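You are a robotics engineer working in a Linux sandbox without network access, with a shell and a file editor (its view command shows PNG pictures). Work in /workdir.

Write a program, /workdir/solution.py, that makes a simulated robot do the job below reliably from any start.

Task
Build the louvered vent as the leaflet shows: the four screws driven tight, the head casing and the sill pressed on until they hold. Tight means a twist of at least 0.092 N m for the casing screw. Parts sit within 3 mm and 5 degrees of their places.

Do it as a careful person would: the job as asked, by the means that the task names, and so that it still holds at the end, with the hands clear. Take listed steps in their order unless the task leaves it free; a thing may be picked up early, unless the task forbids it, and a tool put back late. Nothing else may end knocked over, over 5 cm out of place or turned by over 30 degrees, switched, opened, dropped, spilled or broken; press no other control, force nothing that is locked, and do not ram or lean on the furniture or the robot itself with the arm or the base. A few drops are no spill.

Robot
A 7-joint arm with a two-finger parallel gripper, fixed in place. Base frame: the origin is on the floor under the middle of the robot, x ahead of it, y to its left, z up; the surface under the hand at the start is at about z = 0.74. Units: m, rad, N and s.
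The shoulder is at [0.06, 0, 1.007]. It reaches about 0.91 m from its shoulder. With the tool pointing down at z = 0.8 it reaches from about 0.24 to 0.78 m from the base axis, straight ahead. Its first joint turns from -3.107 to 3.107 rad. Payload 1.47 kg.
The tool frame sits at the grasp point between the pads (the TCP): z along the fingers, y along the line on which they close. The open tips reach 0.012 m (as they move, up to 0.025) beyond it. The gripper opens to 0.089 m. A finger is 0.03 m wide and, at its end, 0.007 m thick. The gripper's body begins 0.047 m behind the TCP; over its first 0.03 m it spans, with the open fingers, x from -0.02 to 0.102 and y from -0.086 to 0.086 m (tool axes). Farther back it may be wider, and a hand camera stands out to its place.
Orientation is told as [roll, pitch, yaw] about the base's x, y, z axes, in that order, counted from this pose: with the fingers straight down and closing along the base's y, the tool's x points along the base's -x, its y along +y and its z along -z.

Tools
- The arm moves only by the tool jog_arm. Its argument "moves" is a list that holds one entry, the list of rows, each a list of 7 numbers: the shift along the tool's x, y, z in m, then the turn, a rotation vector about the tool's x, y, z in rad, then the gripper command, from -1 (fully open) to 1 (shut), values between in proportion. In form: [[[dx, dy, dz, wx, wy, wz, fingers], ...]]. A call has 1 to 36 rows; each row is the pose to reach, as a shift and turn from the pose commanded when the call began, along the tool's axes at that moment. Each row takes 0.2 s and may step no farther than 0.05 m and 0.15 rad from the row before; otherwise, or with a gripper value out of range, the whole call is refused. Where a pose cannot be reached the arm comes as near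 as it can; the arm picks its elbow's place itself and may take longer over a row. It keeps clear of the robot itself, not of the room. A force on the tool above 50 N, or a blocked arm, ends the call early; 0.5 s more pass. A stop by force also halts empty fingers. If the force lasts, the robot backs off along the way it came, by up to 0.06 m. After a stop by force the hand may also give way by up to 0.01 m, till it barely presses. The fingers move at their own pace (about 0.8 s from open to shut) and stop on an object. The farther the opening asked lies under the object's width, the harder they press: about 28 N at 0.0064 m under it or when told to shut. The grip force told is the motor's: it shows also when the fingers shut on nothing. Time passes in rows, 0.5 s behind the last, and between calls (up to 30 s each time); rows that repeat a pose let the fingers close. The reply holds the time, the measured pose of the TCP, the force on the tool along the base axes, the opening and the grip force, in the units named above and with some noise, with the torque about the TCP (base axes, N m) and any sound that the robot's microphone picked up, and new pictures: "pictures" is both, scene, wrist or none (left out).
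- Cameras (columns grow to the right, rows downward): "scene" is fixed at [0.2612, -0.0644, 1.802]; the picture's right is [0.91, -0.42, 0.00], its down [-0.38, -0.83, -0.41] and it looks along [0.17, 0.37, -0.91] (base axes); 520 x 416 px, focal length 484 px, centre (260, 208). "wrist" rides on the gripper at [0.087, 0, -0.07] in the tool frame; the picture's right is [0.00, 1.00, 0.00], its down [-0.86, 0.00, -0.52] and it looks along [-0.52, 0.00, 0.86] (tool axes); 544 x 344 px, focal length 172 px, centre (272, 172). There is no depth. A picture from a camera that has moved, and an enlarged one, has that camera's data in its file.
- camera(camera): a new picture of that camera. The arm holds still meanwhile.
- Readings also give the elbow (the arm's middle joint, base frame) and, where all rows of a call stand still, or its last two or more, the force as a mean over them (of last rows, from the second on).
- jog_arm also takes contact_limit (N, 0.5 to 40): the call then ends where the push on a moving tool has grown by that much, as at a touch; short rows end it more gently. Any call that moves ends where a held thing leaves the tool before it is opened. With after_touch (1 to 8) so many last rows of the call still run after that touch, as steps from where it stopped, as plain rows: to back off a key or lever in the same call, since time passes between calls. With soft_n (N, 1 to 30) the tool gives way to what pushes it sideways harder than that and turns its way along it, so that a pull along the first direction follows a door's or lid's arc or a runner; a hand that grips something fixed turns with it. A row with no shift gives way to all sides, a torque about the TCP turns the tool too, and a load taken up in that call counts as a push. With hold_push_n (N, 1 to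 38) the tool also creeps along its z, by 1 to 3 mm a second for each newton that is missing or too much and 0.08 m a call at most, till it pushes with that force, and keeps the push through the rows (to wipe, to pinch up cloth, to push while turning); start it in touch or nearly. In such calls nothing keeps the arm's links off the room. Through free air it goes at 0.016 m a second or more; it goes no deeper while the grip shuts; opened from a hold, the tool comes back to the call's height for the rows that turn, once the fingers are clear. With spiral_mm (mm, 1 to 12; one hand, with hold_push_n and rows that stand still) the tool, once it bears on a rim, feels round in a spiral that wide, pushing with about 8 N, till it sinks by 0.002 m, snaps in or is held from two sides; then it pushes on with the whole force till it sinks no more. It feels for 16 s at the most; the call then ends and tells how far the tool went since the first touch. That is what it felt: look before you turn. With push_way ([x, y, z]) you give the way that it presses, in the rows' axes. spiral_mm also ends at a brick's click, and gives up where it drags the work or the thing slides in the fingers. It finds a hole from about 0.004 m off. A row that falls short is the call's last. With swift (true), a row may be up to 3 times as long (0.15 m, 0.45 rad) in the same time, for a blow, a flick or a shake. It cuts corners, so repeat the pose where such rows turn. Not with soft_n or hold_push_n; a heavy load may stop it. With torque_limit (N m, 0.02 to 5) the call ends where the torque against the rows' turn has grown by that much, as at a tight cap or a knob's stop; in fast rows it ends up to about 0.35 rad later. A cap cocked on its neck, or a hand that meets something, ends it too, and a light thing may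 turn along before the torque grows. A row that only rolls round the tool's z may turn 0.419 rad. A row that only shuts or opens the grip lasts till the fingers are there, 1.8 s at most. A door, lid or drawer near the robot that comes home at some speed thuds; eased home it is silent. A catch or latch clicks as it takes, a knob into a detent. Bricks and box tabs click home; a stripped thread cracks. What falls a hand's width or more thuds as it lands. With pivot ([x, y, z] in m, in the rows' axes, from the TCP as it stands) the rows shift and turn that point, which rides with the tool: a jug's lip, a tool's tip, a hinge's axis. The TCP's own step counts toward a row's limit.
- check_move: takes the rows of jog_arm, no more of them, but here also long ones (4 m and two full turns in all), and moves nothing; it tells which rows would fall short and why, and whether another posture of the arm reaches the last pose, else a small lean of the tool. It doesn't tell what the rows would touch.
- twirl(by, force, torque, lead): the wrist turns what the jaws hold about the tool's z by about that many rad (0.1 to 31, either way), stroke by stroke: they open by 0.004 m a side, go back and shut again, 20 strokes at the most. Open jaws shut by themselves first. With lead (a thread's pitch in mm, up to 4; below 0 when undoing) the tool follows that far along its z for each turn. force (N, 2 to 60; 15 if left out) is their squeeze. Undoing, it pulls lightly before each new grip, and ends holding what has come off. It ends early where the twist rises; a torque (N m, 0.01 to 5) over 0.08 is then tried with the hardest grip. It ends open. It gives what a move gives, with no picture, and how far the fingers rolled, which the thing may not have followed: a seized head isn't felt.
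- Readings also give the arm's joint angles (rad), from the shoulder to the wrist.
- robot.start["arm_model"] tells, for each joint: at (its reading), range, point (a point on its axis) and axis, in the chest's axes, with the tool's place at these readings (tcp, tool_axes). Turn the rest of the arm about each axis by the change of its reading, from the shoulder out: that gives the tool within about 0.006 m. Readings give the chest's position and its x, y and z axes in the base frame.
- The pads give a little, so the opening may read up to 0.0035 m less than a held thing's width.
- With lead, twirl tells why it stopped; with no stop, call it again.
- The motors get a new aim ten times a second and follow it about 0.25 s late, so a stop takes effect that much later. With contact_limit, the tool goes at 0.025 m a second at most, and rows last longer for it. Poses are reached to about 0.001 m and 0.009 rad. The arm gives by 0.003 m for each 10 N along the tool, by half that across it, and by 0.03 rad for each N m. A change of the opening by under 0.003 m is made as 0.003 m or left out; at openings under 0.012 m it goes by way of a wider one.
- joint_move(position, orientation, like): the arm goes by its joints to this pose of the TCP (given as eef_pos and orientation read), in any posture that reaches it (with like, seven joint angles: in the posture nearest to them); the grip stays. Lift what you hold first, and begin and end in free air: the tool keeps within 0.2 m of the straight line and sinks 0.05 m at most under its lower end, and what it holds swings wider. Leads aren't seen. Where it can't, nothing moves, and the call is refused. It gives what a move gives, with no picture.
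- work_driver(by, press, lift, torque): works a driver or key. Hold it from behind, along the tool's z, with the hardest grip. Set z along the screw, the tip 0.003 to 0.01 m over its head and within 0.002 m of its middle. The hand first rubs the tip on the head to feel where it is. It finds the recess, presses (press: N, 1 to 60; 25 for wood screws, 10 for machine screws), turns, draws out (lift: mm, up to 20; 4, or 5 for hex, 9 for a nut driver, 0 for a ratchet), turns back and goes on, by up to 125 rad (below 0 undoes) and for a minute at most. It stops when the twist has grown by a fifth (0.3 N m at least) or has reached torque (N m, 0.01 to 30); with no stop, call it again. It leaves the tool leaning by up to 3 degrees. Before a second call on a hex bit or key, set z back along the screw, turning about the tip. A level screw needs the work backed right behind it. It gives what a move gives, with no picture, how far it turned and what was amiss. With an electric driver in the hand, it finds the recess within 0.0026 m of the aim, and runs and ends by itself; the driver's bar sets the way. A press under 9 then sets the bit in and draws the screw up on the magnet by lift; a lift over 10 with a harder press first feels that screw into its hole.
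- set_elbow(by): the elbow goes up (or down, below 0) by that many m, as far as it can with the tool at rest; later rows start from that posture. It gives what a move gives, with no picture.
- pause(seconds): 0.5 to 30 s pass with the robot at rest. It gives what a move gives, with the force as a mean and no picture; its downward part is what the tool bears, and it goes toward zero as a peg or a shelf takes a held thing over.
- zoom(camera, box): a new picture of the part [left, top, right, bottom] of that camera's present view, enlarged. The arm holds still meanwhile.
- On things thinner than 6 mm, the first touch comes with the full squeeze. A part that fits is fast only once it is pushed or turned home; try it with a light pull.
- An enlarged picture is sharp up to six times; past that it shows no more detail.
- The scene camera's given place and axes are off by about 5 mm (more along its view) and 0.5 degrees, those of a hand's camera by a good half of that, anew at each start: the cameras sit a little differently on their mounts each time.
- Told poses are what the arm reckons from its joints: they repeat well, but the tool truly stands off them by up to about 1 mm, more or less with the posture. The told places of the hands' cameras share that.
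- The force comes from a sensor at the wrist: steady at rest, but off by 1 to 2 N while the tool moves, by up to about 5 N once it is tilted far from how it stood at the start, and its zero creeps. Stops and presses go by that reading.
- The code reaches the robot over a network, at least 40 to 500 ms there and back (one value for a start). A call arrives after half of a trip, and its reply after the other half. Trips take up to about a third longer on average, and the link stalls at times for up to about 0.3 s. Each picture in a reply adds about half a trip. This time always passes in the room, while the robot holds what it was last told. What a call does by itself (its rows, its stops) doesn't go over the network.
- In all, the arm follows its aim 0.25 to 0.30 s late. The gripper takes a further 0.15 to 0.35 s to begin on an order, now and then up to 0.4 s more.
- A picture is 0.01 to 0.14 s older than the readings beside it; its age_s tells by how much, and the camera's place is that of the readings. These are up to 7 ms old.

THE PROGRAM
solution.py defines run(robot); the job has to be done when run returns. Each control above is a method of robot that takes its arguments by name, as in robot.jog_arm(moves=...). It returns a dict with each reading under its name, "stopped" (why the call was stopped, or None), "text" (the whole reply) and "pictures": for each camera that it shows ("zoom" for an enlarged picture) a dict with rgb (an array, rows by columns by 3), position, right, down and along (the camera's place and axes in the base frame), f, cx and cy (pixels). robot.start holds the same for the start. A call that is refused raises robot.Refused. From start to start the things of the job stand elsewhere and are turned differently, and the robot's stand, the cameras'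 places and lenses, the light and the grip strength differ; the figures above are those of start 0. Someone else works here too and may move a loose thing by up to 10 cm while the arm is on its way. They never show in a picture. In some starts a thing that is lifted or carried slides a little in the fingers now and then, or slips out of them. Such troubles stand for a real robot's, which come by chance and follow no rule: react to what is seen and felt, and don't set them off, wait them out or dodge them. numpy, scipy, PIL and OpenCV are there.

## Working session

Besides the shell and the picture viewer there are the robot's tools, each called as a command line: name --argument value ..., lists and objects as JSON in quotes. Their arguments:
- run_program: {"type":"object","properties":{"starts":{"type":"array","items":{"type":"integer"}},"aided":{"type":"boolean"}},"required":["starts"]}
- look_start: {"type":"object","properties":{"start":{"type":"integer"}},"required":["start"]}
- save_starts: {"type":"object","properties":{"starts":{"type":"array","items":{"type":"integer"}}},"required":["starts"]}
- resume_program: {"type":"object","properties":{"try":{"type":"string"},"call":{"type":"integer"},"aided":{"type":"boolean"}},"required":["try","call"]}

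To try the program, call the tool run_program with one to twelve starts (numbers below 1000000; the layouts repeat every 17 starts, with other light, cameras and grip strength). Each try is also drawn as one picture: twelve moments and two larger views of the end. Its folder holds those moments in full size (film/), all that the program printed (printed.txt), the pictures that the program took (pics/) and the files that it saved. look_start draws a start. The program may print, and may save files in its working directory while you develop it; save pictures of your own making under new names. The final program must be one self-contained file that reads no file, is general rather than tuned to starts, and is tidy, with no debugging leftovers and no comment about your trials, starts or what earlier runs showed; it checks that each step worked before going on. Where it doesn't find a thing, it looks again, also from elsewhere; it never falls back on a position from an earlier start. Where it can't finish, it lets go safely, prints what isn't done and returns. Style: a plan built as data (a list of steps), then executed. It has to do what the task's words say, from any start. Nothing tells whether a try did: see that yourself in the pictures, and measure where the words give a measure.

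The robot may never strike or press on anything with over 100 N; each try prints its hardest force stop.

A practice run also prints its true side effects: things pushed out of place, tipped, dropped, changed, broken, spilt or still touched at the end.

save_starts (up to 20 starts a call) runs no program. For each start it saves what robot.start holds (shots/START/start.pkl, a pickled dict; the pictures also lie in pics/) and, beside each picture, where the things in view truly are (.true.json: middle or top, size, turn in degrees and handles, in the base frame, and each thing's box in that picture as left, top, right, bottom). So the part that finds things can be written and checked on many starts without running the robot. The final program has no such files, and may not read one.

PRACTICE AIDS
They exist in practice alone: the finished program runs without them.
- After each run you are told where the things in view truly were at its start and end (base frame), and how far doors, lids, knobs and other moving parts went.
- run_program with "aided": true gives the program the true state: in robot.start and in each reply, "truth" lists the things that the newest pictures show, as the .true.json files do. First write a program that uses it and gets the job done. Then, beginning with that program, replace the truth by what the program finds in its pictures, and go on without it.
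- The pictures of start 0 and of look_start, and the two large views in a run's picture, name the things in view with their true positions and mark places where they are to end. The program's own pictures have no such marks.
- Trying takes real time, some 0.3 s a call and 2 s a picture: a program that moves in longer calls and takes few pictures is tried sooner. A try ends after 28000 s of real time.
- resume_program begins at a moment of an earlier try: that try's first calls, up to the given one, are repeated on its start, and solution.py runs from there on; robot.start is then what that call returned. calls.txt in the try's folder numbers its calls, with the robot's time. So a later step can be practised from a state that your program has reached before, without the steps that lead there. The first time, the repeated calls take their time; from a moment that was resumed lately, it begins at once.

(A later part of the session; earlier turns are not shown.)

run_program --starts '[163,164,165,166,167,168,169,170,171,172,173,174]' --aided false

```text
start 163: the program ran to its end; ended at 993 s after 569 calls; force stops 0; side effects: none; picture: runs/113_start163/film.png
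truly, at the start (base frame, m): louver slat middle [0.126, 0.479, 0.774], turned 45.0 degrees; louver slat middle [0.146, 0.499, 0.774], turned 45.0 degrees; louver slat middle [0.165, 0.519, 0.774], turned 45.0 degrees; louver slat middle [0.185, 0.539, 0.774], turned 45.0 degrees; louver slat middle [0.205, 0.559, 0.774], turned 45.0 degrees; louver slat middle [0.225, 0.578, 0.774], turned 45.0 degrees; louver slat middle [0.245, 0.598, 0.774], turned 45.0 degrees; louver slat middle [0.264, 0.618, 0.774], turned 45.0 degrees; louver slat middle [0.284, 0.638, 0.774], turned 45.0 degrees; side casing middle [0.333, 0.217, 0.746], turned -48.0 degrees; side casing middle [0.36, 0.293, 0.746], turned -39.0 degrees; head casing middle [0.551, 0.13, 0.755], turned -66.0 degrees; dark sill middle [0.629, 0.051, 0.753], turned -49.0 degrees; casing screw middle [0.541, -0.053, 0.743], turned -178.0 degrees; vent frame middle [0.463, 0.392, 0.769], turned -45.0 degrees; electric cross screwdriver middle [0.758, 0.25, 0.899], turned -65.0 degrees
truly, at the end (base frame, m): louver slat middle [0.384, 0.472, 0.767], turned -45.0 degrees; louver slat middle [0.543, 0.314, 0.767], turned -45.0 degrees; louver slat middle [0.522, 0.333, 0.767], turned -45.0 degrees; louver slat middle [0.503, 0.354, 0.767], turned -45.0 degrees; louver slat middle [0.484, 0.374, 0.767], turned -45.0 degrees; louver slat middle [0.464, 0.393, 0.767], turned -45.0 degrees; louver slat middle [0.444, 0.413, 0.767], turned -45.0 degrees; louver slat middle [0.424, 0.433, 0.767], turned -45.0 degrees; louver slat middle [0.404, 0.453, 0.767], turned -45.0 degrees; side casing middle [0.516, 0.445, 0.796], turned 135.0 degrees; side casing middle [0.411, 0.341, 0.796], turned -45.0 degrees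; head casing middle [0.58, 0.276, 0.805], turned -45.0 degrees; dark sill middle [0.353, 0.503, 0.804], turned 135.0 degrees; vent frame middle [0.464, 0.393, 0.769], turned -45.0 degrees; electric cross screwdriver middle [0.757, 0.247, 0.899], turned -55.0 degrees; way bar (green end pushed in: it drives in; red: o middle [0.754, 0.245, 0.848], slid to 0.005 (shut -0.005, open 0.005)
truly, parts that move: way bar (green end pushed in: it drives in; red: o slides from -5 (shut) to 5 (open) mm: 5 at the start, 5 to 5 on the way, 5 at the end; electric cross screwdriver shaft turns from 0 (shut) to 360 (open) degrees: 0.3 at the start, -7549.7 to 0.3 on the way, -7549.7 at the end
The vent is built.

start 164: the program ran to its end; ended at 1197 s after 625 calls; force stops 0; side effects: none; picture: runs/113_start164/film.png
truly, at the start (base frame, m): louver slat middle [0.161, 0.373, 0.774], turned 45.0 degrees; louver slat middle [0.181, 0.393, 0.774], turned 45.0 degrees; louver slat middle [0.201, 0.413, 0.774], turned 45.0 degrees; louver slat middle [0.221, 0.433, 0.774], turned 45.0 degrees; louver slat middle [0.241, 0.452, 0.774], turned 45.0 degrees; louver slat middle [0.26, 0.472, 0.774], turned 45.0 degrees; louver slat middle [0.28, 0.492, 0.774], turned 45.0 degrees; louver slat middle [0.3, 0.512, 0.774], turned 45.0 degrees; louver slat middle [0.32, 0.532, 0.774], turned 45.0 degrees; side casing middle [0.321, 0.152, 0.746], turned -50.0 degrees; side casing middle [0.369, 0.213, 0.746], turned -45.0 degrees; head casing middle [0.598, 0.023, 0.755], turned -43.0 degrees; dark sill middle [0.669, -0.022, 0.753], turned -31.0 degrees; casing screw middle [0.719, -0.115, 0.743], turned -155.0 degrees; vent frame middle [0.499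, 0.286, 0.769], turned -45.0 degrees
truly, at the end (base frame, m): louver slat middle [0.42, 0.366, 0.767], turned 135.0 degrees; louver slat middle [0.578, 0.208, 0.767], turned 135.0 degrees; louver slat middle [0.559, 0.227, 0.767], turned -45.0 degrees; louver slat middle [0.539, 0.247, 0.767], turned -45.0 degrees; louver slat middle [0.519, 0.267, 0.767], turned -45.0 degrees; louver slat middle [0.499, 0.287, 0.767], turned -45.0 degrees; louver slat middle [0.479, 0.306, 0.767], turned -45.0 degrees; louver slat middle [0.459, 0.326, 0.767], turned -45.0 degrees; louver slat middle [0.44, 0.346, 0.767], turned -45.0 degrees; side casing middle [0.447, 0.234, 0.796], turned -45.0 degrees; side casing middle [0.552, 0.339, 0.796], turned -45.0 degrees; head casing middle [0.616, 0.17, 0.805], turned -45.0 degrees; dark sill middle [0.389, 0.397, 0.804], turned -45.0 degrees; casing screw middle [0.521, 0.16, 0.793], turned -58.0 degrees; vent frame middle [0.499, 0.287, 0.769], turned -45.0 degrees; vent leaflet middle [0.69, 0.464, 0.873], turned -49.0 degrees
truly, parts that move: way bar (green end pushed in: it drives in; red: o slides from -5 (shut) to 5 (open) mm: 5 at the start, 5 to 5 on the way, 5 at the end
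stand screw 4: the fingers missed the screw
The vent is built.

start 165: the program ran to its end; ended at 1001 s after 493 calls; force stops 0; side effects: none; picture: runs/113_start165/film.png
truly, at the start (base frame, m): louver slat middle [0.161, 0.373, 0.774], turned 45.0 degrees; louver slat middle [0.181, 0.393, 0.774], turned 45.0 degrees; louver slat middle [0.201, 0.413, 0.774], turned 45.0 degrees; louver slat middle [0.221, 0.433, 0.774], turned 45.0 degrees; louver slat middle [0.241, 0.452, 0.774], turned 45.0 degrees; louver slat middle [0.26, 0.472, 0.774], turned 45.0 degrees; louver slat middle [0.28, 0.492, 0.774], turned 45.0 degrees; louver slat middle [0.3, 0.512, 0.774], turned 45.0 degrees; louver slat middle [0.32, 0.532, 0.774], turned 45.0 degrees; side casing middle [0.302, 0.157, 0.746], turned -45.0 degrees; side casing middle [0.439, 0.146, 0.746], turned -42.0 degrees; head casing middle [0.587, -0.011, 0.755], turned -49.0 degrees; dark sill middle [0.643, -0.035, 0.753], turned -45.0 degrees; casing screw middle [0.613, 0.113, 0.743], turned 97.0 degrees; casing screw middle [0.726, -0.18, 0.743], turned -11.0 degrees; casing screw middle [0.626, -0.133, 0.743], turned -117.0 degrees
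truly, at the end (base frame, m): louver slat middle [0.419, 0.366, 0.767], turned 135.0 degrees; louver slat middle [0.577, 0.207, 0.767], turned -45.0 degrees; louver slat middle [0.558, 0.228, 0.767], turned -45.0 degrees; louver slat middle [0.538, 0.247, 0.767], turned -45.0 degrees; louver slat middle [0.518, 0.267, 0.767], turned -45.0 degrees; louver slat middle [0.498, 0.287, 0.767], turned -45.0 degrees; louver slat middle [0.479, 0.307, 0.767], turned -45.0 degrees; louver slat middle [0.459, 0.327, 0.767], turned -45.0 degrees; louver slat middle [0.439, 0.346, 0.767], turned -45.0 degrees; side casing middle [0.446, 0.234, 0.796], turned -45.0 degrees; side casing middle [0.551, 0.339, 0.796], turned 135.0 degrees; head casing middle [0.587, -0.011, 0.755], turned -49.0 degrees; dark sill middle [0.643, -0.035, 0.753], turned -45.0 degrees; casing screw middle [0.613, 0.113, 0.743], turned 97.0 degrees; casing screw middle [0.476, 0.413, 0.803], turned -22.0 degrees; casing screw middle [0.625, 0.265, 0.803], turned 134.0 degrees
stand screw 2: no way to take or shift the screw
stand screw 2: no way to take or shift the screw
stand screw 2: no way to take or shift the screw
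stand screw 2: no way to take or shift the screw
stand screw 4: no way to take or shift the screw
stand screw 4: no way to take or shift the screw
stand screw 4: no way to take or shift the screw
stand screw 4: no way to take or shift the screw
stand screw 4: no way to take or shift the screw
stand screw 4: no way to take or shift the screw
stand screw 4: no way to take or shift the screw
stand screw 4: no way to take or shift the screw
stand screw 4: no way to take or shift the screw
stand screw 4: no way to take or shift the screw
Not done: stand screw 4, drive screw 1, drive screw 2, drive screw 3, drive screw 4, put the driver back, sill, head casing, stand clear

start 166: the program ran to its end; ended at 1010 s after 584 calls; force stops 0; side effects: none; picture: runs/113_start166/film.png
truly, at the start (base frame, m): louver slat middle [0.055, 0.479, 0.774], turned 45.0 degrees; louver slat middle [0.075, 0.499, 0.774], turned 45.0 degrees; louver slat middle [0.095, 0.519, 0.774], turned 45.0 degrees; louver slat middle [0.115, 0.539, 0.774], turned 45.0 degrees; louver slat middle [0.134, 0.559, 0.774], turned 45.0 degrees; louver slat middle [0.154, 0.578, 0.774], turned 45.0 degrees; louver slat middle [0.174, 0.598, 0.774], turned 45.0 degrees; louver slat middle [0.194, 0.618, 0.774], turned 45.0 degrees; louver slat middle [0.214, 0.638, 0.774], turned 45.0 degrees; side casing middle [0.254, 0.204, 0.746], turned -48.0 degrees; side casing middle [0.3, 0.302, 0.746], turned -46.0 degrees; head casing middle [0.48, 0.165, 0.755], turned -45.0 degrees; dark sill middle [0.551, 0.045, 0.753], turned -39.0 degrees; casing screw middle [0.452, 0.055, 0.743], turned -36.0 degrees; casing screw middle [0.495, 0.087, 0.743], turned -98.0 degrees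; electric cross screwdriver middle [0.629, 0.278, 0.899], turned -55.0 degrees
truly, at the end (base frame, m): louver slat middle [0.313, 0.472, 0.767], turned -45.0 degrees; louver slat middle [0.471, 0.313, 0.767], turned -45.0 degrees; louver slat middle [0.451, 0.333, 0.767], turned -45.0 degrees; louver slat middle [0.432, 0.354, 0.767], turned -45.0 degrees; louver slat middle [0.412, 0.373, 0.767], turned -45.0 degrees; louver slat middle [0.392, 0.393, 0.767], turned -45.0 degrees; louver slat middle [0.372, 0.412, 0.767], turned -45.0 degrees; louver slat middle [0.352, 0.432, 0.767], turned -45.0 degrees; louver slat middle [0.332, 0.452, 0.767], turned -45.0 degrees; side casing middle [0.444, 0.445, 0.796], turned -45.0 degrees; side casing middle [0.339, 0.34, 0.796], turned 135.0 degrees; head casing middle [0.526, 0.213, 0.755], turned -32.0 degrees; dark sill middle [0.551, 0.045, 0.753], turned -39.0 degrees; casing screw middle [0.518, 0.371, 0.803], turned 109.0 degrees; casing screw middle [0.489, 0.222, 0.743], turned -61.0 degrees; casing screw middle [0.37, 0.519, 0.803], turned -13.0 degrees
truly, parts that move: way bar (green end pushed in: it drives in; red: o slides from -5 (shut) to 5 (open) mm: 5 at the start, 5 to 5 on the way, 5 at the end
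stand screw 4: the screw slipped out of the fingers
stand screw 4: no screw was found
stand screw 4: no way to take or shift the screw
stand screw 4: no way to take or shift the screw
stand screw 4: no way to take or shift the screw
stand screw 4: no way to take or shift the screw
stand screw 4: no way to take or shift the screw
stand screw 4: no way to take or shift the screw
stand screw 4: no way to take or shift the screw
stand screw 4: no way to take or shift the screw
Not done: stand screw 4, drive screw 1, drive screw 2, drive screw 3, drive screw 4, put the driver back, sill, head casing, stand clear

start 167: the program ran to its end; ended at 1170 s after 649 calls; force stops 0; side effects: none; picture: runs/113_start167/film.png
truly, at the start (base frame, m): louver slat middle [0.232, 0.515, 0.774], turned 45.0 degrees; louver slat middle [0.252, 0.535, 0.774], turned 45.0 degrees; louver slat middle [0.272, 0.554, 0.774], turned 45.0 degrees; louver slat middle [0.291, 0.574, 0.774], turned 45.0 degrees; louver slat middle [0.311, 0.594, 0.774], turned 45.0 degrees; louver slat middle [0.331, 0.614, 0.774], turned 45.0 degrees; louver slat middle [0.351, 0.633, 0.774], turned 45.0 degrees; louver slat middle [0.371, 0.653, 0.774], turned 45.0 degrees; louver slat middle [0.39, 0.673, 0.774], turned 45.0 degrees; side casing middle [0.426, 0.254, 0.746], turned -41.0 degrees; side casing middle [0.458, 0.363, 0.746], turned -41.0 degrees; head casing middle [0.659, 0.18, 0.755], turned 154.0 degrees; dark sill middle [0.765, 0.113, 0.753], turned -43.0 degrees; casing screw middle [0.661, 0.007, 0.743], turned -91.0 degrees; vent frame middle [0.569, 0.428, 0.769], turned -45.0 degrees
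truly, at the end (base frame, m): louver slat middle [0.491, 0.507, 0.767], turned -45.0 degrees; louver slat middle [0.649, 0.349, 0.767], turned -45.0 degrees; louver slat middle [0.629, 0.369, 0.767], turned -45.0 degrees; louver slat middle [0.609, 0.388, 0.767], turned -45.0 degrees; louver slat middle [0.59, 0.408, 0.767], turned -45.0 degrees; louver slat middle [0.57, 0.428, 0.767], turned -45.0 degrees; louver slat middle [0.55, 0.448, 0.767], turned -45.0 degrees; louver slat middle [0.53, 0.467, 0.767], turned -45.0 degrees; louver slat middle [0.51, 0.487, 0.767], turned -45.0 degrees; side casing middle [0.518, 0.376, 0.796], turned -45.0 degrees; side casing middle [0.622, 0.48, 0.796], turned -45.0 degrees; head casing middle [0.687, 0.311, 0.805], turned -45.0 degrees; dark sill middle [0.46, 0.538, 0.804], turned -45.0 degrees; vent frame middle [0.57, 0.428, 0.769], turned -45.0 degrees; electric cross screwdriver middle [0.87, 0.304, 0.899], turned -88.0 degrees; vent leaflet middle [0.73, 0.651, 0.873], turned -41.0 degrees
truly, parts that move: way bar (green end pushed in: it drives in; red: o slides from -5 (shut) to 5 (open) mm: 5 at the start, 5 to 5 on the way, 5 at the end; electric cross screwdriver shaft turns from 0 (shut) to 360 (open) degrees: 0 at the start, -5750.7 to 0 on the way, -5750.7 at the end
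stand screw 4: the screw slipped out of the fingers
stand screw 4: the screw slipped out of the fingers
The vent is built.

start 168: the program ran to its end; ended at 1040 s after 600 calls; force stops 0; side effects: none; picture: runs/113_start168/film.png
truly, at the start (base frame, m): louver slat middle [0.328, 0.2, 0.774], turned 0.0 degrees; louver slat middle [0.356, 0.2, 0.774], turned 0.0 degrees; louver slat middle [0.384, 0.2, 0.774], turned 0.0 degrees; louver slat middle [0.412, 0.2, 0.774], turned 0.0 degrees; louver slat middle [0.44, 0.2, 0.774], turned 0.0 degrees; louver slat middle [0.468, 0.2, 0.774], turned 0.0 degrees; louver slat middle [0.496, 0.2, 0.774], turned 0.0 degrees; louver slat middle [0.524, 0.2, 0.774], turned 0.0 degrees; louver slat middle [0.552, 0.2, 0.774], turned 0.0 degrees; side casing middle [0.289, -0.032, 0.746], turned -87.0 degrees; side casing middle [0.379, -0.128, 0.746], turned -95.0 degrees; head casing middle [0.363, -0.357, 0.755], turned -79.0 degrees; dark sill middle [0.38, -0.43, 0.753], turned -90.0 degrees; casing screw middle [0.267, -0.505, 0.743], turned 129.0 degrees; casing screw middle [0.289, -0.561, 0.743], turned -105.0 degrees; electric cross screwdriver middle [0.585, -0.404, 0.899], turned -54.0 degrees
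truly, at the end (base frame, m): louver slat middle [0.506, 0.012, 0.767], turned 90.0 degrees; louver slat middle [0.506, -0.212, 0.767], turned 90.0 degrees; louver slat middle [0.506, -0.184, 0.767], turned 90.0 degrees; louver slat middle [0.506, -0.156, 0.767], turned 90.0 degrees; louver slat middle [0.505, -0.128, 0.767], turned -90.0 degrees; louver slat middle [0.506, -0.1, 0.767], turned -90.0 degrees; louver slat middle [0.506, -0.072, 0.767], turned -90.0 degrees; louver slat middle [0.505, -0.044, 0.767], turned -90.0 degrees; louver slat middle [0.505, -0.016, 0.767], turned -90.0 degrees; side casing middle [0.58, -0.101, 0.796], turned 90.0 degrees; side casing middle [0.432, -0.101, 0.796], turned 90.0 degrees; head casing middle [0.505, -0.266, 0.805], turned -90.0 degrees; dark sill middle [0.506, 0.055, 0.804], turned -90.0 degrees; vent frame middle [0.505, -0.101, 0.769], turned -90.0 degrees; electric cross screwdriver middle [0.584, -0.405, 0.899], turned -54.0 degrees; vent leaflet middle [0.75, -0.08, 0.873], turned -83.0 degrees
truly, parts that move: way bar (green end pushed in: it drives in; red: o slides from -5 (shut) to 5 (open) mm: 5 at the start, 5 to 5 on the way, 5 at the end; electric cross screwdriver shaft turns from 0 (shut) to 360 (open) degrees: 0.2 at the start, -7475 to 0.2 on the way, -7474.8 at the end
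The vent is built.

start 169: the program ran to its end; ended at 1226 s after 653 calls; force stops 0; side effects: none; picture: runs/113_start169/film.png
truly, at the start (base frame, m): louver slat middle [0.161, 0.515, 0.774], turned 45.0 degrees; louver slat middle [0.181, 0.535, 0.774], turned 45.0 degrees; louver slat middle [0.201, 0.554, 0.774], turned 45.0 degrees; louver slat middle [0.221, 0.574, 0.774], turned 45.0 degrees; louver slat middle [0.241, 0.594, 0.774], turned 45.0 degrees; louver slat middle [0.26, 0.614, 0.774], turned 45.0 degrees; louver slat middle [0.28, 0.634, 0.774], turned 45.0 degrees; louver slat middle [0.3, 0.653, 0.774], turned 45.0 degrees; louver slat middle [0.32, 0.673, 0.774], turned 45.0 degrees; side casing middle [0.312, 0.304, 0.746], turned -49.0 degrees; side casing middle [0.354, 0.383, 0.746], turned -45.0 degrees; head casing middle [0.582, 0.163, 0.755], turned -44.0 degrees; dark sill middle [0.643, 0.089, 0.753], turned -56.0 degrees; vent frame middle [0.499, 0.428, 0.769], turned -45.0 degrees
truly, at the end (base frame, m): louver slat middle [0.419, 0.507, 0.767], turned -45.0 degrees; louver slat middle [0.578, 0.35, 0.767], turned -45.0 degrees; louver slat middle [0.558, 0.369, 0.767], turned -45.0 degrees; louver slat middle [0.538, 0.389, 0.767], turned -45.0 degrees; louver slat middle [0.518, 0.408, 0.767], turned -45.0 degrees; louver slat middle [0.499, 0.429, 0.767], turned -45.0 degrees; louver slat middle [0.478, 0.448, 0.767], turned -45.0 degrees; louver slat middle [0.459, 0.468, 0.767], turned -45.0 degrees; louver slat middle [0.438, 0.487, 0.767], turned -45.0 degrees; side casing middle [0.446, 0.375, 0.796], turned 135.0 degrees; side casing middle [0.551, 0.481, 0.796], turned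 135.0 degrees; head casing middle [0.616, 0.311, 0.805], turned -45.0 degrees; dark sill middle [0.388, 0.538, 0.804], turned -45.0 degrees; vent frame middle [0.498, 0.428, 0.769], turned -45.0 degrees; vent leaflet middle [0.677, 0.589, 0.873], turned -57.0 degrees; electric cross screwdriver middle [0.804, 0.283, 0.899], turned -84.0 degrees
truly, parts that move: way bar (green end pushed in: it drives in; red: o slides from -5 (shut) to 5 (open) mm: 5 at the start, 5 to 5 on the way, 5 at the end; electric cross screwdriver shaft turns from 0 (shut) to 360 (open) degrees: -0 at the start, -7602.8 to -0 on the way, -7602.8 at the end
head casing: the head casing slipped out of the fingers
The vent is built.

start 170: the program ran to its end; ended at 1054 s after 609 calls; force stops 0; side effects: none; picture: runs/113_start170/film.png
truly, at the start (base frame, m): louver slat middle [0.126, 0.55, 0.774], turned 45.0 degrees; louver slat middle [0.146, 0.57, 0.774], turned 45.0 degrees; louver slat middle [0.166, 0.59, 0.774], turned 45.0 degrees; louver slat middle [0.185, 0.609, 0.774], turned 45.0 degrees; louver slat middle [0.205, 0.629, 0.774], turned 45.0 degrees; louver slat middle [0.225, 0.649, 0.774], turned 45.0 degrees; louver slat middle [0.245, 0.669, 0.774], turned 45.0 degrees; louver slat middle [0.265, 0.689, 0.774], turned 45.0 degrees; louver slat middle [0.284, 0.708, 0.774], turned 45.0 degrees; side casing middle [0.297, 0.303, 0.746], turned -45.0 degrees; side casing middle [0.331, 0.399, 0.746], turned 135.0 degrees; head casing middle [0.563, 0.205, 0.755], turned -46.0 degrees; dark sill middle [0.608, 0.11, 0.753], turned 138.0 degrees; vent frame middle [0.463, 0.463, 0.769], turned -45.0 degrees; electric cross screwdriver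 middle [0.75, 0.338, 0.899], turned -26.0 degrees
truly, at the end (base frame, m): louver slat middle [0.384, 0.543, 0.767], turned -45.0 degrees; louver slat middle [0.543, 0.385, 0.767], turned -45.0 degrees; louver slat middle [0.523, 0.404, 0.767], turned -45.0 degrees; louver slat middle [0.503, 0.424, 0.767], turned -45.0 degrees; louver slat middle [0.483, 0.444, 0.767], turned -45.0 degrees; louver slat middle [0.463, 0.464, 0.767], turned -45.0 degrees; louver slat middle [0.444, 0.484, 0.767], turned -45.0 degrees; louver slat middle [0.424, 0.503, 0.767], turned -45.0 degrees; louver slat middle [0.404, 0.523, 0.767], turned -45.0 degrees; side casing middle [0.411, 0.411, 0.796], turned -45.0 degrees; side casing middle [0.516, 0.516, 0.796], turned 135.0 degrees; head casing middle [0.58, 0.347, 0.805], turned -45.0 degrees; dark sill middle [0.353, 0.574, 0.804], turned 135.0 degrees; vent frame middle [0.464, 0.464, 0.769], turned -45.0 degrees; electric cross screwdriver middle [0.749, 0.336, 0.899], turned -26.0 degrees; vent leaflet middle [0.569, 0.7, 0.873], turned -46.0 degrees
truly, parts that move: way bar (green end pushed in: it drives in; red: o slides from -5 (shut) to 5 (open) mm: 5 at the start, 5 to 5 on the way, 5 at the end; electric cross screwdriver shaft turns from 0 (shut) to 360 (open) degrees: -1862.3 at the start, -7448.9 to -1862.3 on the way, -7448.9 at the end
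sill: the fingers missed the sill
The vent is built.

start 171: the program ran to its end; ended at 1130 s after 600 calls; force stops 0; side effects: none; picture: runs/113_start171/film.png
truly, at the start (base frame, m): louver slat middle [0.055, 0.55, 0.774], turned 45.0 degrees; louver slat middle [0.075, 0.57, 0.774], turned 45.0 degrees; louver slat middle [0.095, 0.59, 0.774], turned 45.0 degrees; louver slat middle [0.115, 0.61, 0.774], turned 45.0 degrees; louver slat middle [0.134, 0.629, 0.774], turned 45.0 degrees; louver slat middle [0.154, 0.649, 0.774], turned 45.0 degrees; louver slat middle [0.174, 0.669, 0.774], turned 45.0 degrees; louver slat middle [0.194, 0.689, 0.774], turned 45.0 degrees; louver slat middle [0.214, 0.708, 0.774], turned 45.0 degrees; side casing middle [0.229, 0.303, 0.746], turned -43.0 degrees; side casing middle [0.344, 0.324, 0.746], turned 136.0 degrees; head casing middle [0.478, 0.186, 0.755], turned -44.0 degrees; dark sill middle [0.77, 0.156, 0.753], turned -14.0 degrees; casing screw middle [0.351, 0.155, 0.743], turned -99.0 degrees; electric cross screwdriver middle [0.613, 0.307, 0.899], turned -24.0 degrees; way bar (green end pushed in: it drives in; red: o middle [0.611, 0.303, 0.848], slid to 0.005 (shut -0.005, open 0.005)
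truly, at the end (base frame, m): louver slat middle [0.313, 0.543, 0.767], turned -45.0 degrees; louver slat middle [0.472, 0.384, 0.767], turned -45.0 degrees; louver slat middle [0.452, 0.404, 0.767], turned -45.0 degrees; louver slat middle [0.432, 0.424, 0.767], turned -45.0 degrees; louver slat middle [0.413, 0.444, 0.767], turned -45.0 degrees; louver slat middle [0.393, 0.464, 0.767], turned -45.0 degrees; louver slat middle [0.373, 0.483, 0.767], turned -45.0 degrees; louver slat middle [0.353, 0.503, 0.767], turned -45.0 degrees; louver slat middle [0.334, 0.523, 0.767], turned -45.0 degrees; side casing middle [0.445, 0.516, 0.796], turned 135.0 degrees; side casing middle [0.341, 0.411, 0.796], turned -45.0 degrees; head casing middle [0.51, 0.347, 0.805], turned -45.0 degrees; dark sill middle [0.283, 0.574, 0.804], turned -45.0 degrees; vent frame middle [0.393, 0.464, 0.769], turned -45.0 degrees; electric cross screwdriver middle [0.613, 0.306, 0.899], turned -24.0 degrees; way bar (green end pushed in: it drives in; red: o middle [0.611, 0.302, 0.848], slid to 0.005 (shut -0.005, open 0.005)
truly, parts that move: way bar (green end pushed in: it drives in; red: o slides from -5 (shut) to 5 (open) mm: 5 at the start, 5 to 5 on the way, 5 at the end; electric cross screwdriver shaft turns from 0 (shut) to 360 (open) degrees: -0.2 at the start, -7535 to -0.2 on the way, -7535 at the end
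The vent is built.

start 172: the program ran to its end; ended at 1835 s after 657 calls; force stops 0; side effects: none; picture: runs/113_start172/film.png
truly, at the start (base frame, m): louver slat middle [0.197, 0.479, 0.774], turned 45.0 degrees; louver slat middle [0.216, 0.499, 0.774], turned 45.0 degrees; louver slat middle [0.236, 0.519, 0.774], turned 45.0 degrees; louver slat middle [0.256, 0.539, 0.774], turned 45.0 degrees; louver slat middle [0.276, 0.559, 0.774], turned 45.0 degrees; louver slat middle [0.296, 0.578, 0.774], turned 45.0 degrees; louver slat middle [0.315, 0.598, 0.774], turned 45.0 degrees; louver slat middle [0.335, 0.618, 0.774], turned 45.0 degrees; louver slat middle [0.355, 0.638, 0.774], turned 45.0 degrees; side casing middle [0.376, 0.235, 0.746], turned -45.0 degrees; side casing middle [0.365, 0.328, 0.746], turned -50.0 degrees; head casing middle [0.704, 0.172, 0.755], turned -45.0 degrees; dark sill middle [0.744, 0.078, 0.753], turned -50.0 degrees; casing screw middle [0.512, 0.176, 0.743], turned -58.0 degrees; electric cross screwdriver middle [0.852, 0.286, 0.899], turned -24.0 degrees; vent frame middle [0.534, 0.392, 0.769], turned -45.0 degrees
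truly, at the end (base frame, m): 
truly, parts that move: way bar (green end pushed in: it drives in; red: o slides from -5 (shut) to 5 (open) mm: 5 at the start, 5 to 5 on the way, 5 at the end
near side casing: the side casing slipped out of the fingers
near side casing: the side casing does not go onto its pegs
near side casing: the side casing does not go onto its pegs
near side casing: the side casing does not go onto its pegs
near side casing: the side casing does not go onto its pegs
near side casing: the side casing does not go onto its pegs
near side casing: the side casing does not go onto its pegs
near side casing: the side casing does not go onto its pegs
near side casing: the side casing does not go onto its pegs
near side casing: the side casing does not go onto its pegs
Not done: near side casing, check the near side casing, stand screw 1, stand screw 2, stand screw 3, stand screw 4, drive screw 1, drive screw 2, drive screw 3, drive screw 4, put the driver back, sill, head casing, stand clear

start 173: the program ran to its end; ended at 1185 s after 646 calls; force stops 0; side effects: none; picture: runs/113_start173/film.png
truly, at the start (base frame, m): louver slat middle [0.197, 0.409, 0.774], turned 45.0 degrees; louver slat middle [0.216, 0.429, 0.774], turned 45.0 degrees; louver slat middle [0.236, 0.448, 0.774], turned 45.0 degrees; louver slat middle [0.256, 0.468, 0.774], turned 45.0 degrees; louver slat middle [0.276, 0.488, 0.774], turned 45.0 degrees; louver slat middle [0.296, 0.508, 0.774], turned 45.0 degrees; louver slat middle [0.315, 0.528, 0.774], turned 45.0 degrees; louver slat middle [0.335, 0.547, 0.774], turned 45.0 degrees; louver slat middle [0.355, 0.567, 0.774], turned 45.0 degrees; side casing middle [0.298,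 0.242, 0.746], turned -41.0 degrees; side casing middle [0.408, 0.248, 0.746], turned -44.0 degrees; head casing middle [0.598, 0.069, 0.755], turned -34.0 degrees; dark sill middle [0.7, 0.01, 0.753], turned -43.0 degrees; vent frame middle [0.534, 0.322, 0.769], turned -45.0 degrees; vent leaflet middle [0.654, 0.519, 0.873], turned -50.0 degrees
truly, at the end (base frame, m): louver slat middle [0.456, 0.402, 0.767], turned -45.0 degrees; louver slat middle [0.614, 0.243, 0.767], turned -45.0 degrees; louver slat middle [0.593, 0.263, 0.767], turned -45.0 degrees; louver slat middle [0.573, 0.282, 0.767], turned -45.0 degrees; louver slat middle [0.554, 0.302, 0.767], turned -45.0 degrees; louver slat middle [0.535, 0.323, 0.767], turned -45.0 degrees; louver slat middle [0.515, 0.342, 0.767], turned -45.0 degrees; louver slat middle [0.495, 0.362, 0.767], turned -45.0 degrees; louver slat middle [0.475, 0.382, 0.767], turned -45.0 degrees; side casing middle [0.482, 0.27, 0.796], turned -45.0 degrees; side casing middle [0.587, 0.375, 0.796], turned -45.0 degrees; head casing middle [0.651, 0.205, 0.805], turned -45.0 degrees; dark sill middle [0.424, 0.432, 0.804], turned -45.0 degrees; vent frame middle [0.534, 0.322, 0.769], turned -45.0 degrees; vent leaflet middle [0.654, 0.519, 0.873], turned -50.0 degrees; electric cross screwdriver middle [0.796, 0.173, 0.899], turned -49.0 degrees
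truly, parts that move: way bar (green end pushed in: it drives in; red: o slides from -5 (shut) to 5 (open) mm: 5 at the start, 5 to 5 on the way, 5 at the end; electric cross screwdriver shaft turns from 0 (shut) to 360 (open) degrees: 0.1 at the start, -7589 to 0.1 on the way, -7589 at the end
The vent is built.

start 174: the program ran to its end; ended at 1376 s after 630 calls; force stops 0; side effects: none; picture: runs/113_start174/film.png
truly, at the start (base frame, m): louver slat middle [0.126, 0.409, 0.774], turned 45.0 degrees; louver slat middle [0.146, 0.428, 0.774], turned 45.0 degrees; louver slat middle [0.166, 0.448, 0.774], turned 45.0 degrees; louver slat middle [0.185, 0.468, 0.774], turned 45.0 degrees; louver slat middle [0.205, 0.488, 0.774], turned 45.0 degrees; louver slat middle [0.225, 0.508, 0.774], turned 45.0 degrees; louver slat middle [0.245, 0.527, 0.774], turned 45.0 degrees; louver slat middle [0.265, 0.547, 0.774], turned 45.0 degrees; louver slat middle [0.284, 0.567, 0.774], turned 45.0 degrees; side casing middle [0.31, 0.173, 0.746], turned -39.0 degrees; side casing middle [0.379, 0.218, 0.746], turned -45.0 degrees; head casing middle [0.54, 0.049, 0.755], turned 116.0 degrees; dark sill middle [0.633, -0.005, 0.753], turned -37.0 degrees
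truly, at the end (base frame, m): louver slat middle [0.384, 0.401, 0.767], turned 135.0 degrees; louver slat middle [0.542, 0.242, 0.767], turned -45.0 degrees; louver slat middle [0.523, 0.263, 0.767], turned -45.0 degrees; louver slat middle [0.503, 0.282, 0.767], turned -45.0 degrees; louver slat middle [0.483, 0.302, 0.767], turned -45.0 degrees; louver slat middle [0.463, 0.322, 0.767], turned -45.0 degrees; louver slat middle [0.444, 0.342, 0.767], turned -45.0 degrees; louver slat middle [0.424, 0.361, 0.767], turned -45.0 degrees; louver slat middle [0.404, 0.381, 0.767], turned -45.0 degrees; side casing middle [0.411, 0.27, 0.796], turned 135.0 degrees; side casing middle [0.516, 0.374, 0.796], turned 135.0 degrees; head casing middle [0.581, 0.205, 0.805], turned -45.0 degrees; dark sill middle [0.353, 0.432, 0.804], turned 135.0 degrees; vent frame middle [0.464, 0.322, 0.769], turned -45.0 degrees; electric cross screwdriver middle [0.674, 0.177, 0.899], turned -43.0 degrees; way bar (green end pushed in: it drives in; red: o middle [0.671, 0.174, 0.848], slid to 0.005 (shut -0.005, open 0.005)
truly, parts that move: way bar (green end pushed in: it drives in; red: o slides from -5 (shut) to 5 (open) mm: 5 at the start, 5 to 5 on the way, 5 at the end; electric cross screwdriver shaft turns from 0 (shut) to 360 (open) degrees: -12.8 at the start, -7626.3 to -12.8 on the way, -7626.3 at the end
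The vent is built.
```

View /workdir/runs/113_start165/film.png

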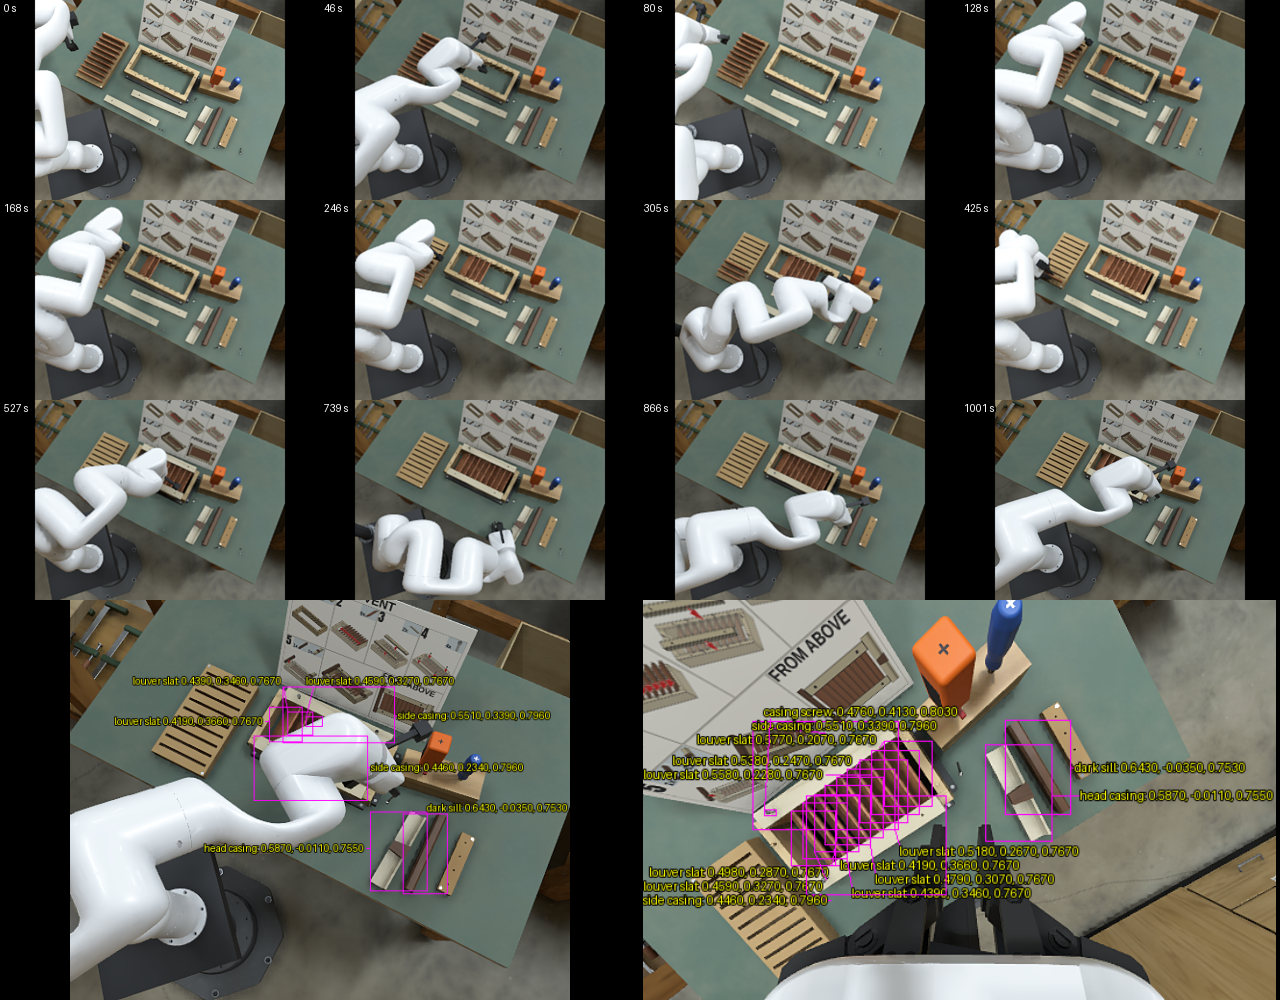

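View /workdir/runs/113_start166/film.png

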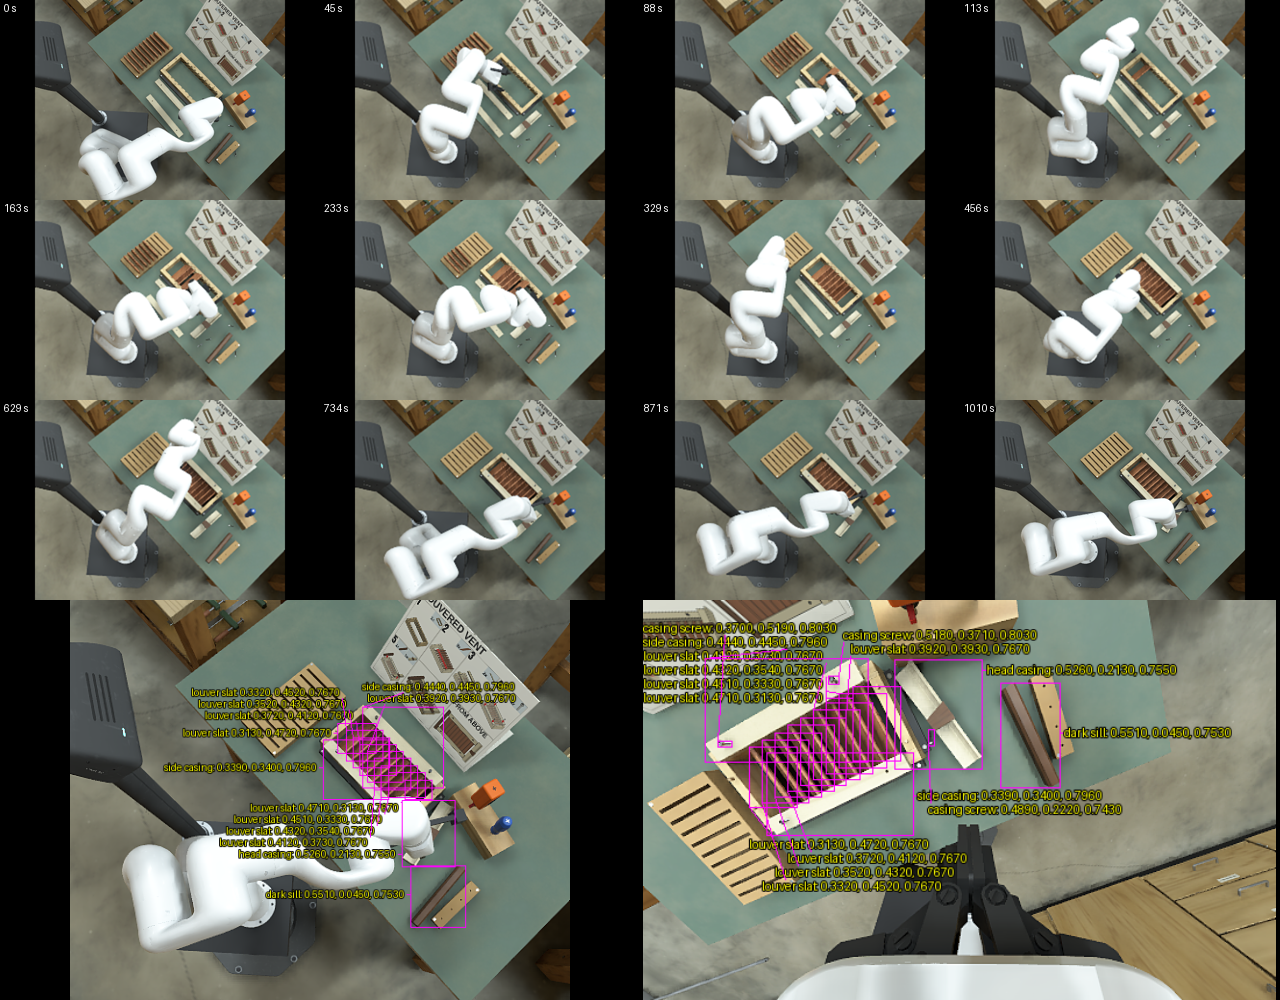

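View /workdir/runs/113_start172/film.png

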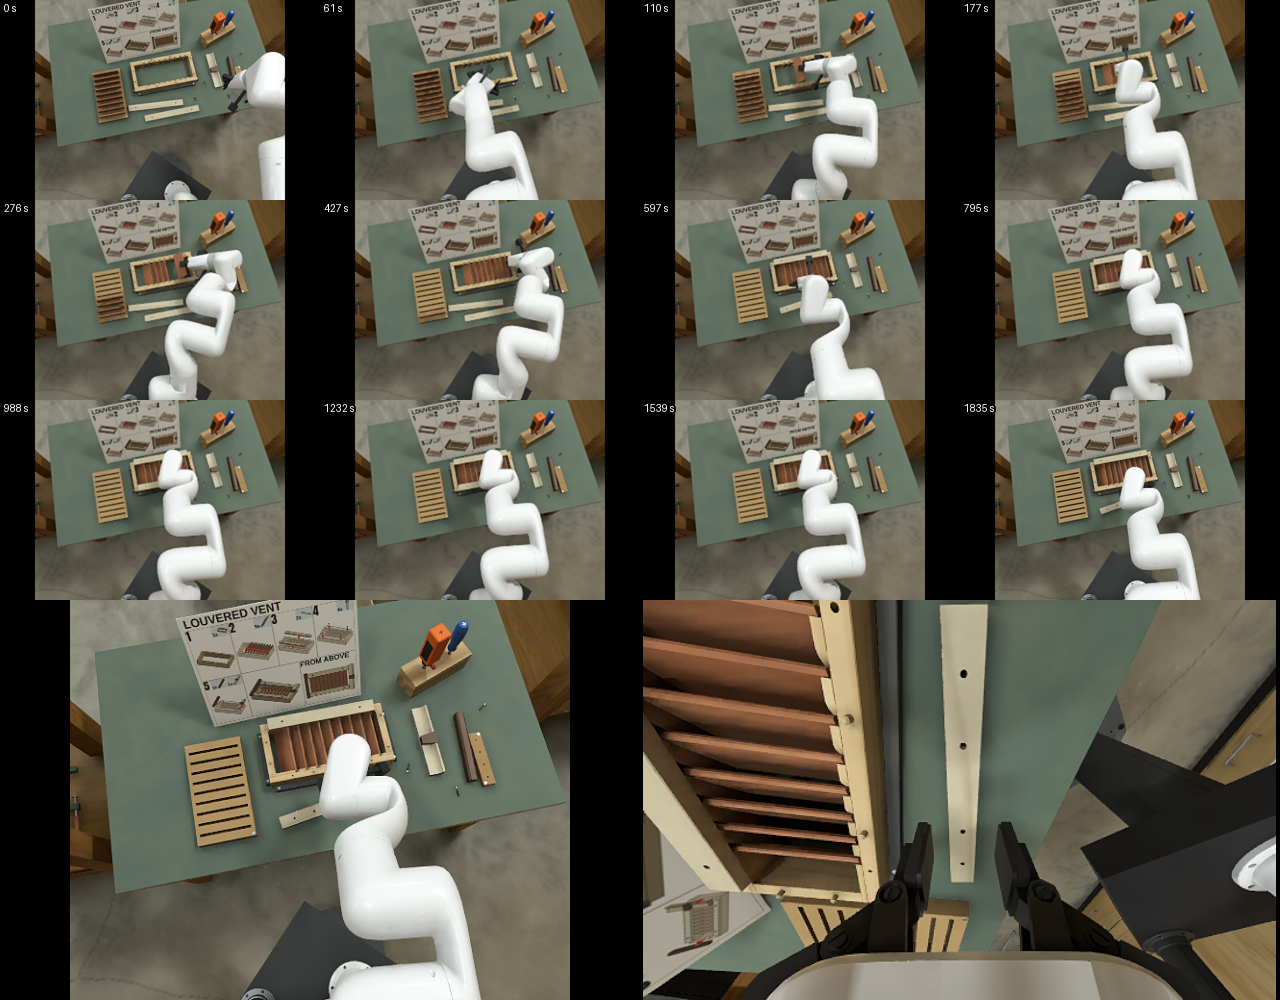

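```bash
cd /workdir; for s in 165 166 172; do ls runs/113_start$s; ls runs/113_start$s/pics | tail -4; tail -3 runs/113_start$s/calls.txt; done; sed -n 60,200p dev/wrap.py; cat dev/lg.py
```

```text
calls.txt
film
film.png
pics
printed.txt
solution.py
541_zoom.json
541_zoom.png
542_zoom.json
542_zoom.png
491 986.3 s zoom
492 1000.0 s jog_arm
493 1001.1 s jog_arm
calls.txt
film
film.png
pics
printed.txt
solution.py
635_zoom.json
635_zoom.png
636_zoom.json
636_zoom.png
582 993.0 s zoom
583 1008.5 s jog_arm
584 1009.5 s jog_arm
calls.txt
film
film.png
pics
printed.txt
solution.py
675_zoom.json
675_zoom.png
678_zoom.json
678_zoom.png
655 1832.8 s jog_arm
656 1833.9 s jog_arm
657 1835.2 s jog_arm
Eye.calibrate=cal
_follow=Arm.follow
def follow(s,poses,*a,**k):
    r=_follow(s,poses,*a,**k)
    if r and 'contact_limit' not in k and 'hold_push_n' not in k:
        note('   FOLLOW',r,'q',np.round(s.q*100),'want',np.round(s.model.posture(poses[-1])*100) if s.model.posture(poses[-1]) is not None else None,'off',s.tool.gap_to(poses[-1]),s.reply['text'][:200].replace('\n',' | '))
    return r
Arm.follow=follow
_unwind=Arm.unwind
def unwind(s):
    q=s.q; t=s.reply.get('t'); _unwind(s); note('   UNWIND',q,s.q,'took',s.reply['t']-(t or 0))
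Arm.unwind=unwind
_feel=Worker.feel
def feel(s,goal,*a,**k):
    r=_feel(s,goal,*a,**k); note('   feel short %.1f'%(r*1000),'tcp',uv(s.arm.tool.p),'q',s.arm.q); return r
Worker.feel=feel
_shut=Worker.shut_on
def shut(s,part,*a):
    r=_shut(s,part,*a); note('   shut',part.name,r,'%.1f'%(s.arm.gap*1000),'tool z',np.round(s.frame.R.T@s.arm.tool.z*100)); return r
Worker.shut_on=shut
def held_truth(s,tag):
    LOG.append(dict(kind='held',tag=tag,n=Proxy.n,part=s.part.name,tool=PP(s.arm.tool),hold=PP(s.hold),step=STATE.get('what'),gap=s.arm.gap))
    pose=s.arm.tool@s.hold; c=pose@((s.part.bulk.min(0)+s.part.bulk.max(0))/2)
    ts=[t for t in Proxy.truth or [] if s.part.name.split()[-1].replace('screw','casing screw') in t['name'] and 'centre' in t]
    if ts:
        t=min(ts,key=lambda t:np.linalg.norm(c-t['centre']))
        if np.linalg.norm(c-t['centre'])<0.06: note('   TRUTH',tag,s.part.name,'d(tool)',s.arm.tool.R.T@(t['centre']-c)*1000,'tilt',t.get('tilt'),'exp %.0f'%np.degrees(np.arccos(min(1,pose.z[2]))),'dyaw %.0f'%((t['yaw']-np.degrees(pose.yaw)+45)%90-45),'gap %.1f'%(s.arm.gap*1000))
_travel=Worker.travel
def travel(s,goal):
    _travel(s,goal)
    if s.part and AIDED(): s.eye.look(s.arm.tool@s.hold@s.part.corners,0.02); held_truth(s,'refit')
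Worker.travel=travel
def AIDED(): return 'truth' in STATE['robot'].start
_shut2=Worker.shut_on
def shut2(s,part,*a):
    r=_shut2(s,part,*a)
    if r and AIDED(): s.eye.look(s.arm.tool@s.hold@part.corners,6*MM); held_truth(s,'shut')
    return r
Worker.shut_on=shut2
PARTS={k:v for k,v in list(globals().items()) if isinstance(v,Part)}
class Pk(pickle.Pickler):
    def persistent_id(s,o):
        for k,v in PARTS.items():
            if o is v: return k
        if isinstance(o,Proxy): return 'robot'
        if isinstance(o,type) and o.__name__ in globals() and o.__module__==Pose.__module__: return o.__name__
        if isinstance(o,View): return 'none'
class Un(pickle.Unpickler):
    def persistent_load(s,k): return STATE['robot'] if k=='robot' else None if k=='none' else globals()[k]
def flat_state(o):
    if isinstance(o,Part): return ('#part',[k for k,v in PARTS.items() if v is o][0])
    if isinstance(o,Proxy): return ('#robot',)
    if isinstance(o,View): return None
    if type(o).__name__ in ('Pose','Arm','Eye','Room','Job','Kinematics'):
        return ('#obj',type(o).__name__,{k:flat_state(v) for k,v in o.__dict__.items() if not(type(o).__name__=='Eye' and k=='arm') and k not in('reply','faults')})
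    if isinstance(o,defaultdict): return ('#dd',[(flat_state(k),flat_state(v)) for k,v in o.items()])
    if type(o).__name__=='Ground': return None
    if isinstance(o,dict): return ('#dict',[(flat_state(k),flat_state(v)) for k,v in o.items()])
    if isinstance(o,list): return [flat_state(v) for v in o]
    if isinstance(o,tuple): return ('#tuple',[flat_state(v) for v in o])
    return o
def unflat(o):
    if isinstance(o,list): return [unflat(v) for v in o]
    if isinstance(o,tuple):
        if o[0]=='#part': return PARTS[o[1]]
        if o[0]=='#robot': return STATE['robot']
        if o[0]=='#dd': return defaultdict(list,{unflat(k):unflat(v) for k,v in o[1]})
        if o[0]=='#dict': return {unflat(k):unflat(v) for k,v in o[1]}
        if o[0]=='#tuple': return tuple(unflat(v) for v in o[1])
        x=object.__new__(globals()[o[1]]); x.__dict__.update({k:unflat(v) for k,v in o[2].items()}); return x
    return o
SAVED={}
_carry=carry_out
def carry_out(job,step):
    STATE['job']=job; STATE['what']=step[0]
    SAVED[step[0]]=(Proxy.n,flat_state(job))
    note('==',step[0],'t',job.arm.reply.get('t'))
    if step[0]==STOP: raise SystemExit
    return _carry(job,step)
_run=run
def run(robot):
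    global PLAN,Job
    robot=STATE['robot']=Proxy(robot)
    if RESUME:
        what,n,state=pickle.loads(RESUME); Proxy.n=n
        job=unflat(state); job.faults=(Trouble,robot.Refused); job.eye.arm=job.arm; job.arm.reply={'text':'','stopped':None}; job.arm.__dict__.setdefault('sounds',[])
        PLAN=PLAN[[s[0] for s in PLAN].index(what):]
        cls=Job; job.room.put('frame',job.frame,*FRAME_BOXES)
        for k,v in EXTRA.items(): job.__dict__.setdefault(k,v)
        cls.__new__=lambda c,*a:job; cls.__init__=lambda s,*a:None
    try: _run(robot)
    except SystemExit: print('exit')
    finally:
        open('log.txt','w').write('\n'.join(TXT)+'\n'); pickle.dump((LOG,SAVED),open('log.pkl','wb'))
EXTRA={'groove_shift':0.0004,'tight':set(),'unloaded':None,'source':None,'astray':{},'tried':[],'driver_yaw':None}
import sys,glob,json,pickle,time; sys.path.insert(0,'/workdir/dev')
from u import *
for f in sorted(glob.glob('/workdir/dev/p[0-9]_*.py')): exec(open(f).read())
np.set_printoptions(precision=1,suppress=True,linewidth=200)
PARTS={v.name:v for v in list(globals().values()) if isinstance(v,Part)}
class Run:
    def __init__(s,name):
        s.d=sorted(glob.glob(f'/workdir/runs/{name}*'),key=len)[0]; s.log,s.saved=pickle.load(open(s.d+'/log.pkl','rb'))
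        fs=sorted([f for f in glob.glob(s.d+'/pics/*.png') if not f.split('/')[-1].startswith('000')],key=lambda f:int(f.split('/')[-1].split('_')[0]))
        vs=[e for e in s.log if e['kind']=='view']; s.file=dict(zip([e['n'] for e in vs],fs[len(fs)-len(vs):])); s.views={e['n']:e for e in vs}
    def view(s,n):
        e=s.views[n]; f=s.file[n]; P=json.load(open(f[:-3]+'json')); P['rgb']=np.array(Image.open(f).convert('RGB'))
        c=Pose(*e['told']).inv()@Pose(*e['cam'])
        return View(P,np.eye(6),np.r_[c.p,turn_of(c.R)],e['table'],e['hand'])
    def of(s,kind,**k): return [e for e in s.log if e['kind']==kind and all(e.get(a)==b for a,b in k.items())]
    def truth(s,n,name): return [t for t in s.views[n]['truth'] or [] if name in t['name']]
    def pic(s,n):
        v=s.view(n); im=v.rgb.copy()
        for e in s.log:
            if e['n']!=n: continue
            if e['kind']=='fit':
                draw(v,PARTS[e['part']],Pose(*e['out']),im); cv2.putText(im,'%.2f'%e['share'],(4,34),0,0.5,(255,255,0),1)
            if e['kind']=='hole' and e['pixel'] is not None: cv2.drawMarker(im,tuple(np.int32(e['pixel']+0.5)),(255,0,255),0,7)
            if e['kind']=='search':
                for a,p in e['found']:
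                    q=np.int32(v.project(Pose(*p)@(e['faces'][0][1]*MM*Z))); cv2.circle(im,tuple(q),9,(255,0,255),1); cv2.putText(im,'%.2f'%a,tuple(q+8),0,0.4,(255,255,0),1)
        cv2.putText(im,f"{n} {s.views[n]['step']}",(4,16),0,0.5,(255,255,0),1)
        return im
def draw(v,part,pose,im=None,col=(255,0,255)):
    im=v.rgb.copy() if im is None else im
    for m,p,n in v._outline(part,pose):
        for q in v.project(pose@p): cv2.circle(im,(int(round(q[0])),int(round(q[1]))),0,col,-1)
    return im
if __name__=='__main__' and len(sys.argv)>2:
    import os
    ims=[]
    for a in sys.argv[2:]:
        if '_' in a: r=Run(a)
        elif '-' in a: lo,hi=map(int,a.split('-')); ims+=[r.pic(n) for n in r.views if lo<=n<=hi]
        else: ims.append(r.pic(int(a)))
    sheet(ims,'/workdir/pics/a.png',int(sys.argv[1]),float(os.environ.get('S',1)))
def unflat(o):
    if isinstance(o,list): return [unflat(v) for v in o]
    if isinstance(o,tuple):
        if o[0]=='#part': return globals()[o[1]]
        if o[0]=='#robot': return None
        if o[0]=='#dd': return defaultdict(list,{unflat(k):unflat(v) for k,v in o[1]})
        if o[0]=='#dict': return {unflat(k):unflat(v) for k,v in o[1]}
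        if o[0]=='#tuple': return tuple(unflat(v) for v in o[1])
        x=object.__new__(globals()[o[1]]); x.__dict__.update({k:unflat(v) for k,v in o[2].items()}); return x
    return o
def state(run,step):
    j=unflat(Run(run).saved[step][1]); j.eye.arm=j.arm; return j
def why(j,pose,gap,skip=()):
    q=j.arm.model.posture(pose)
    if q is None: return 'unreachable'
    pts,rad=j._spheres(pose,q,gap); names=[n for n in j.room.things if not n.startswith(tuple(skip))]
    c={n:j.room.clearance(pts,rad,[m for m in j.room.things if not n.startswith(m)]) for n in names}
    n=min(c,key=c.get); return f'ease {j.arm.model.ease(q):.2f} {n} {c[n]*1000:.0f} q {q}'
```

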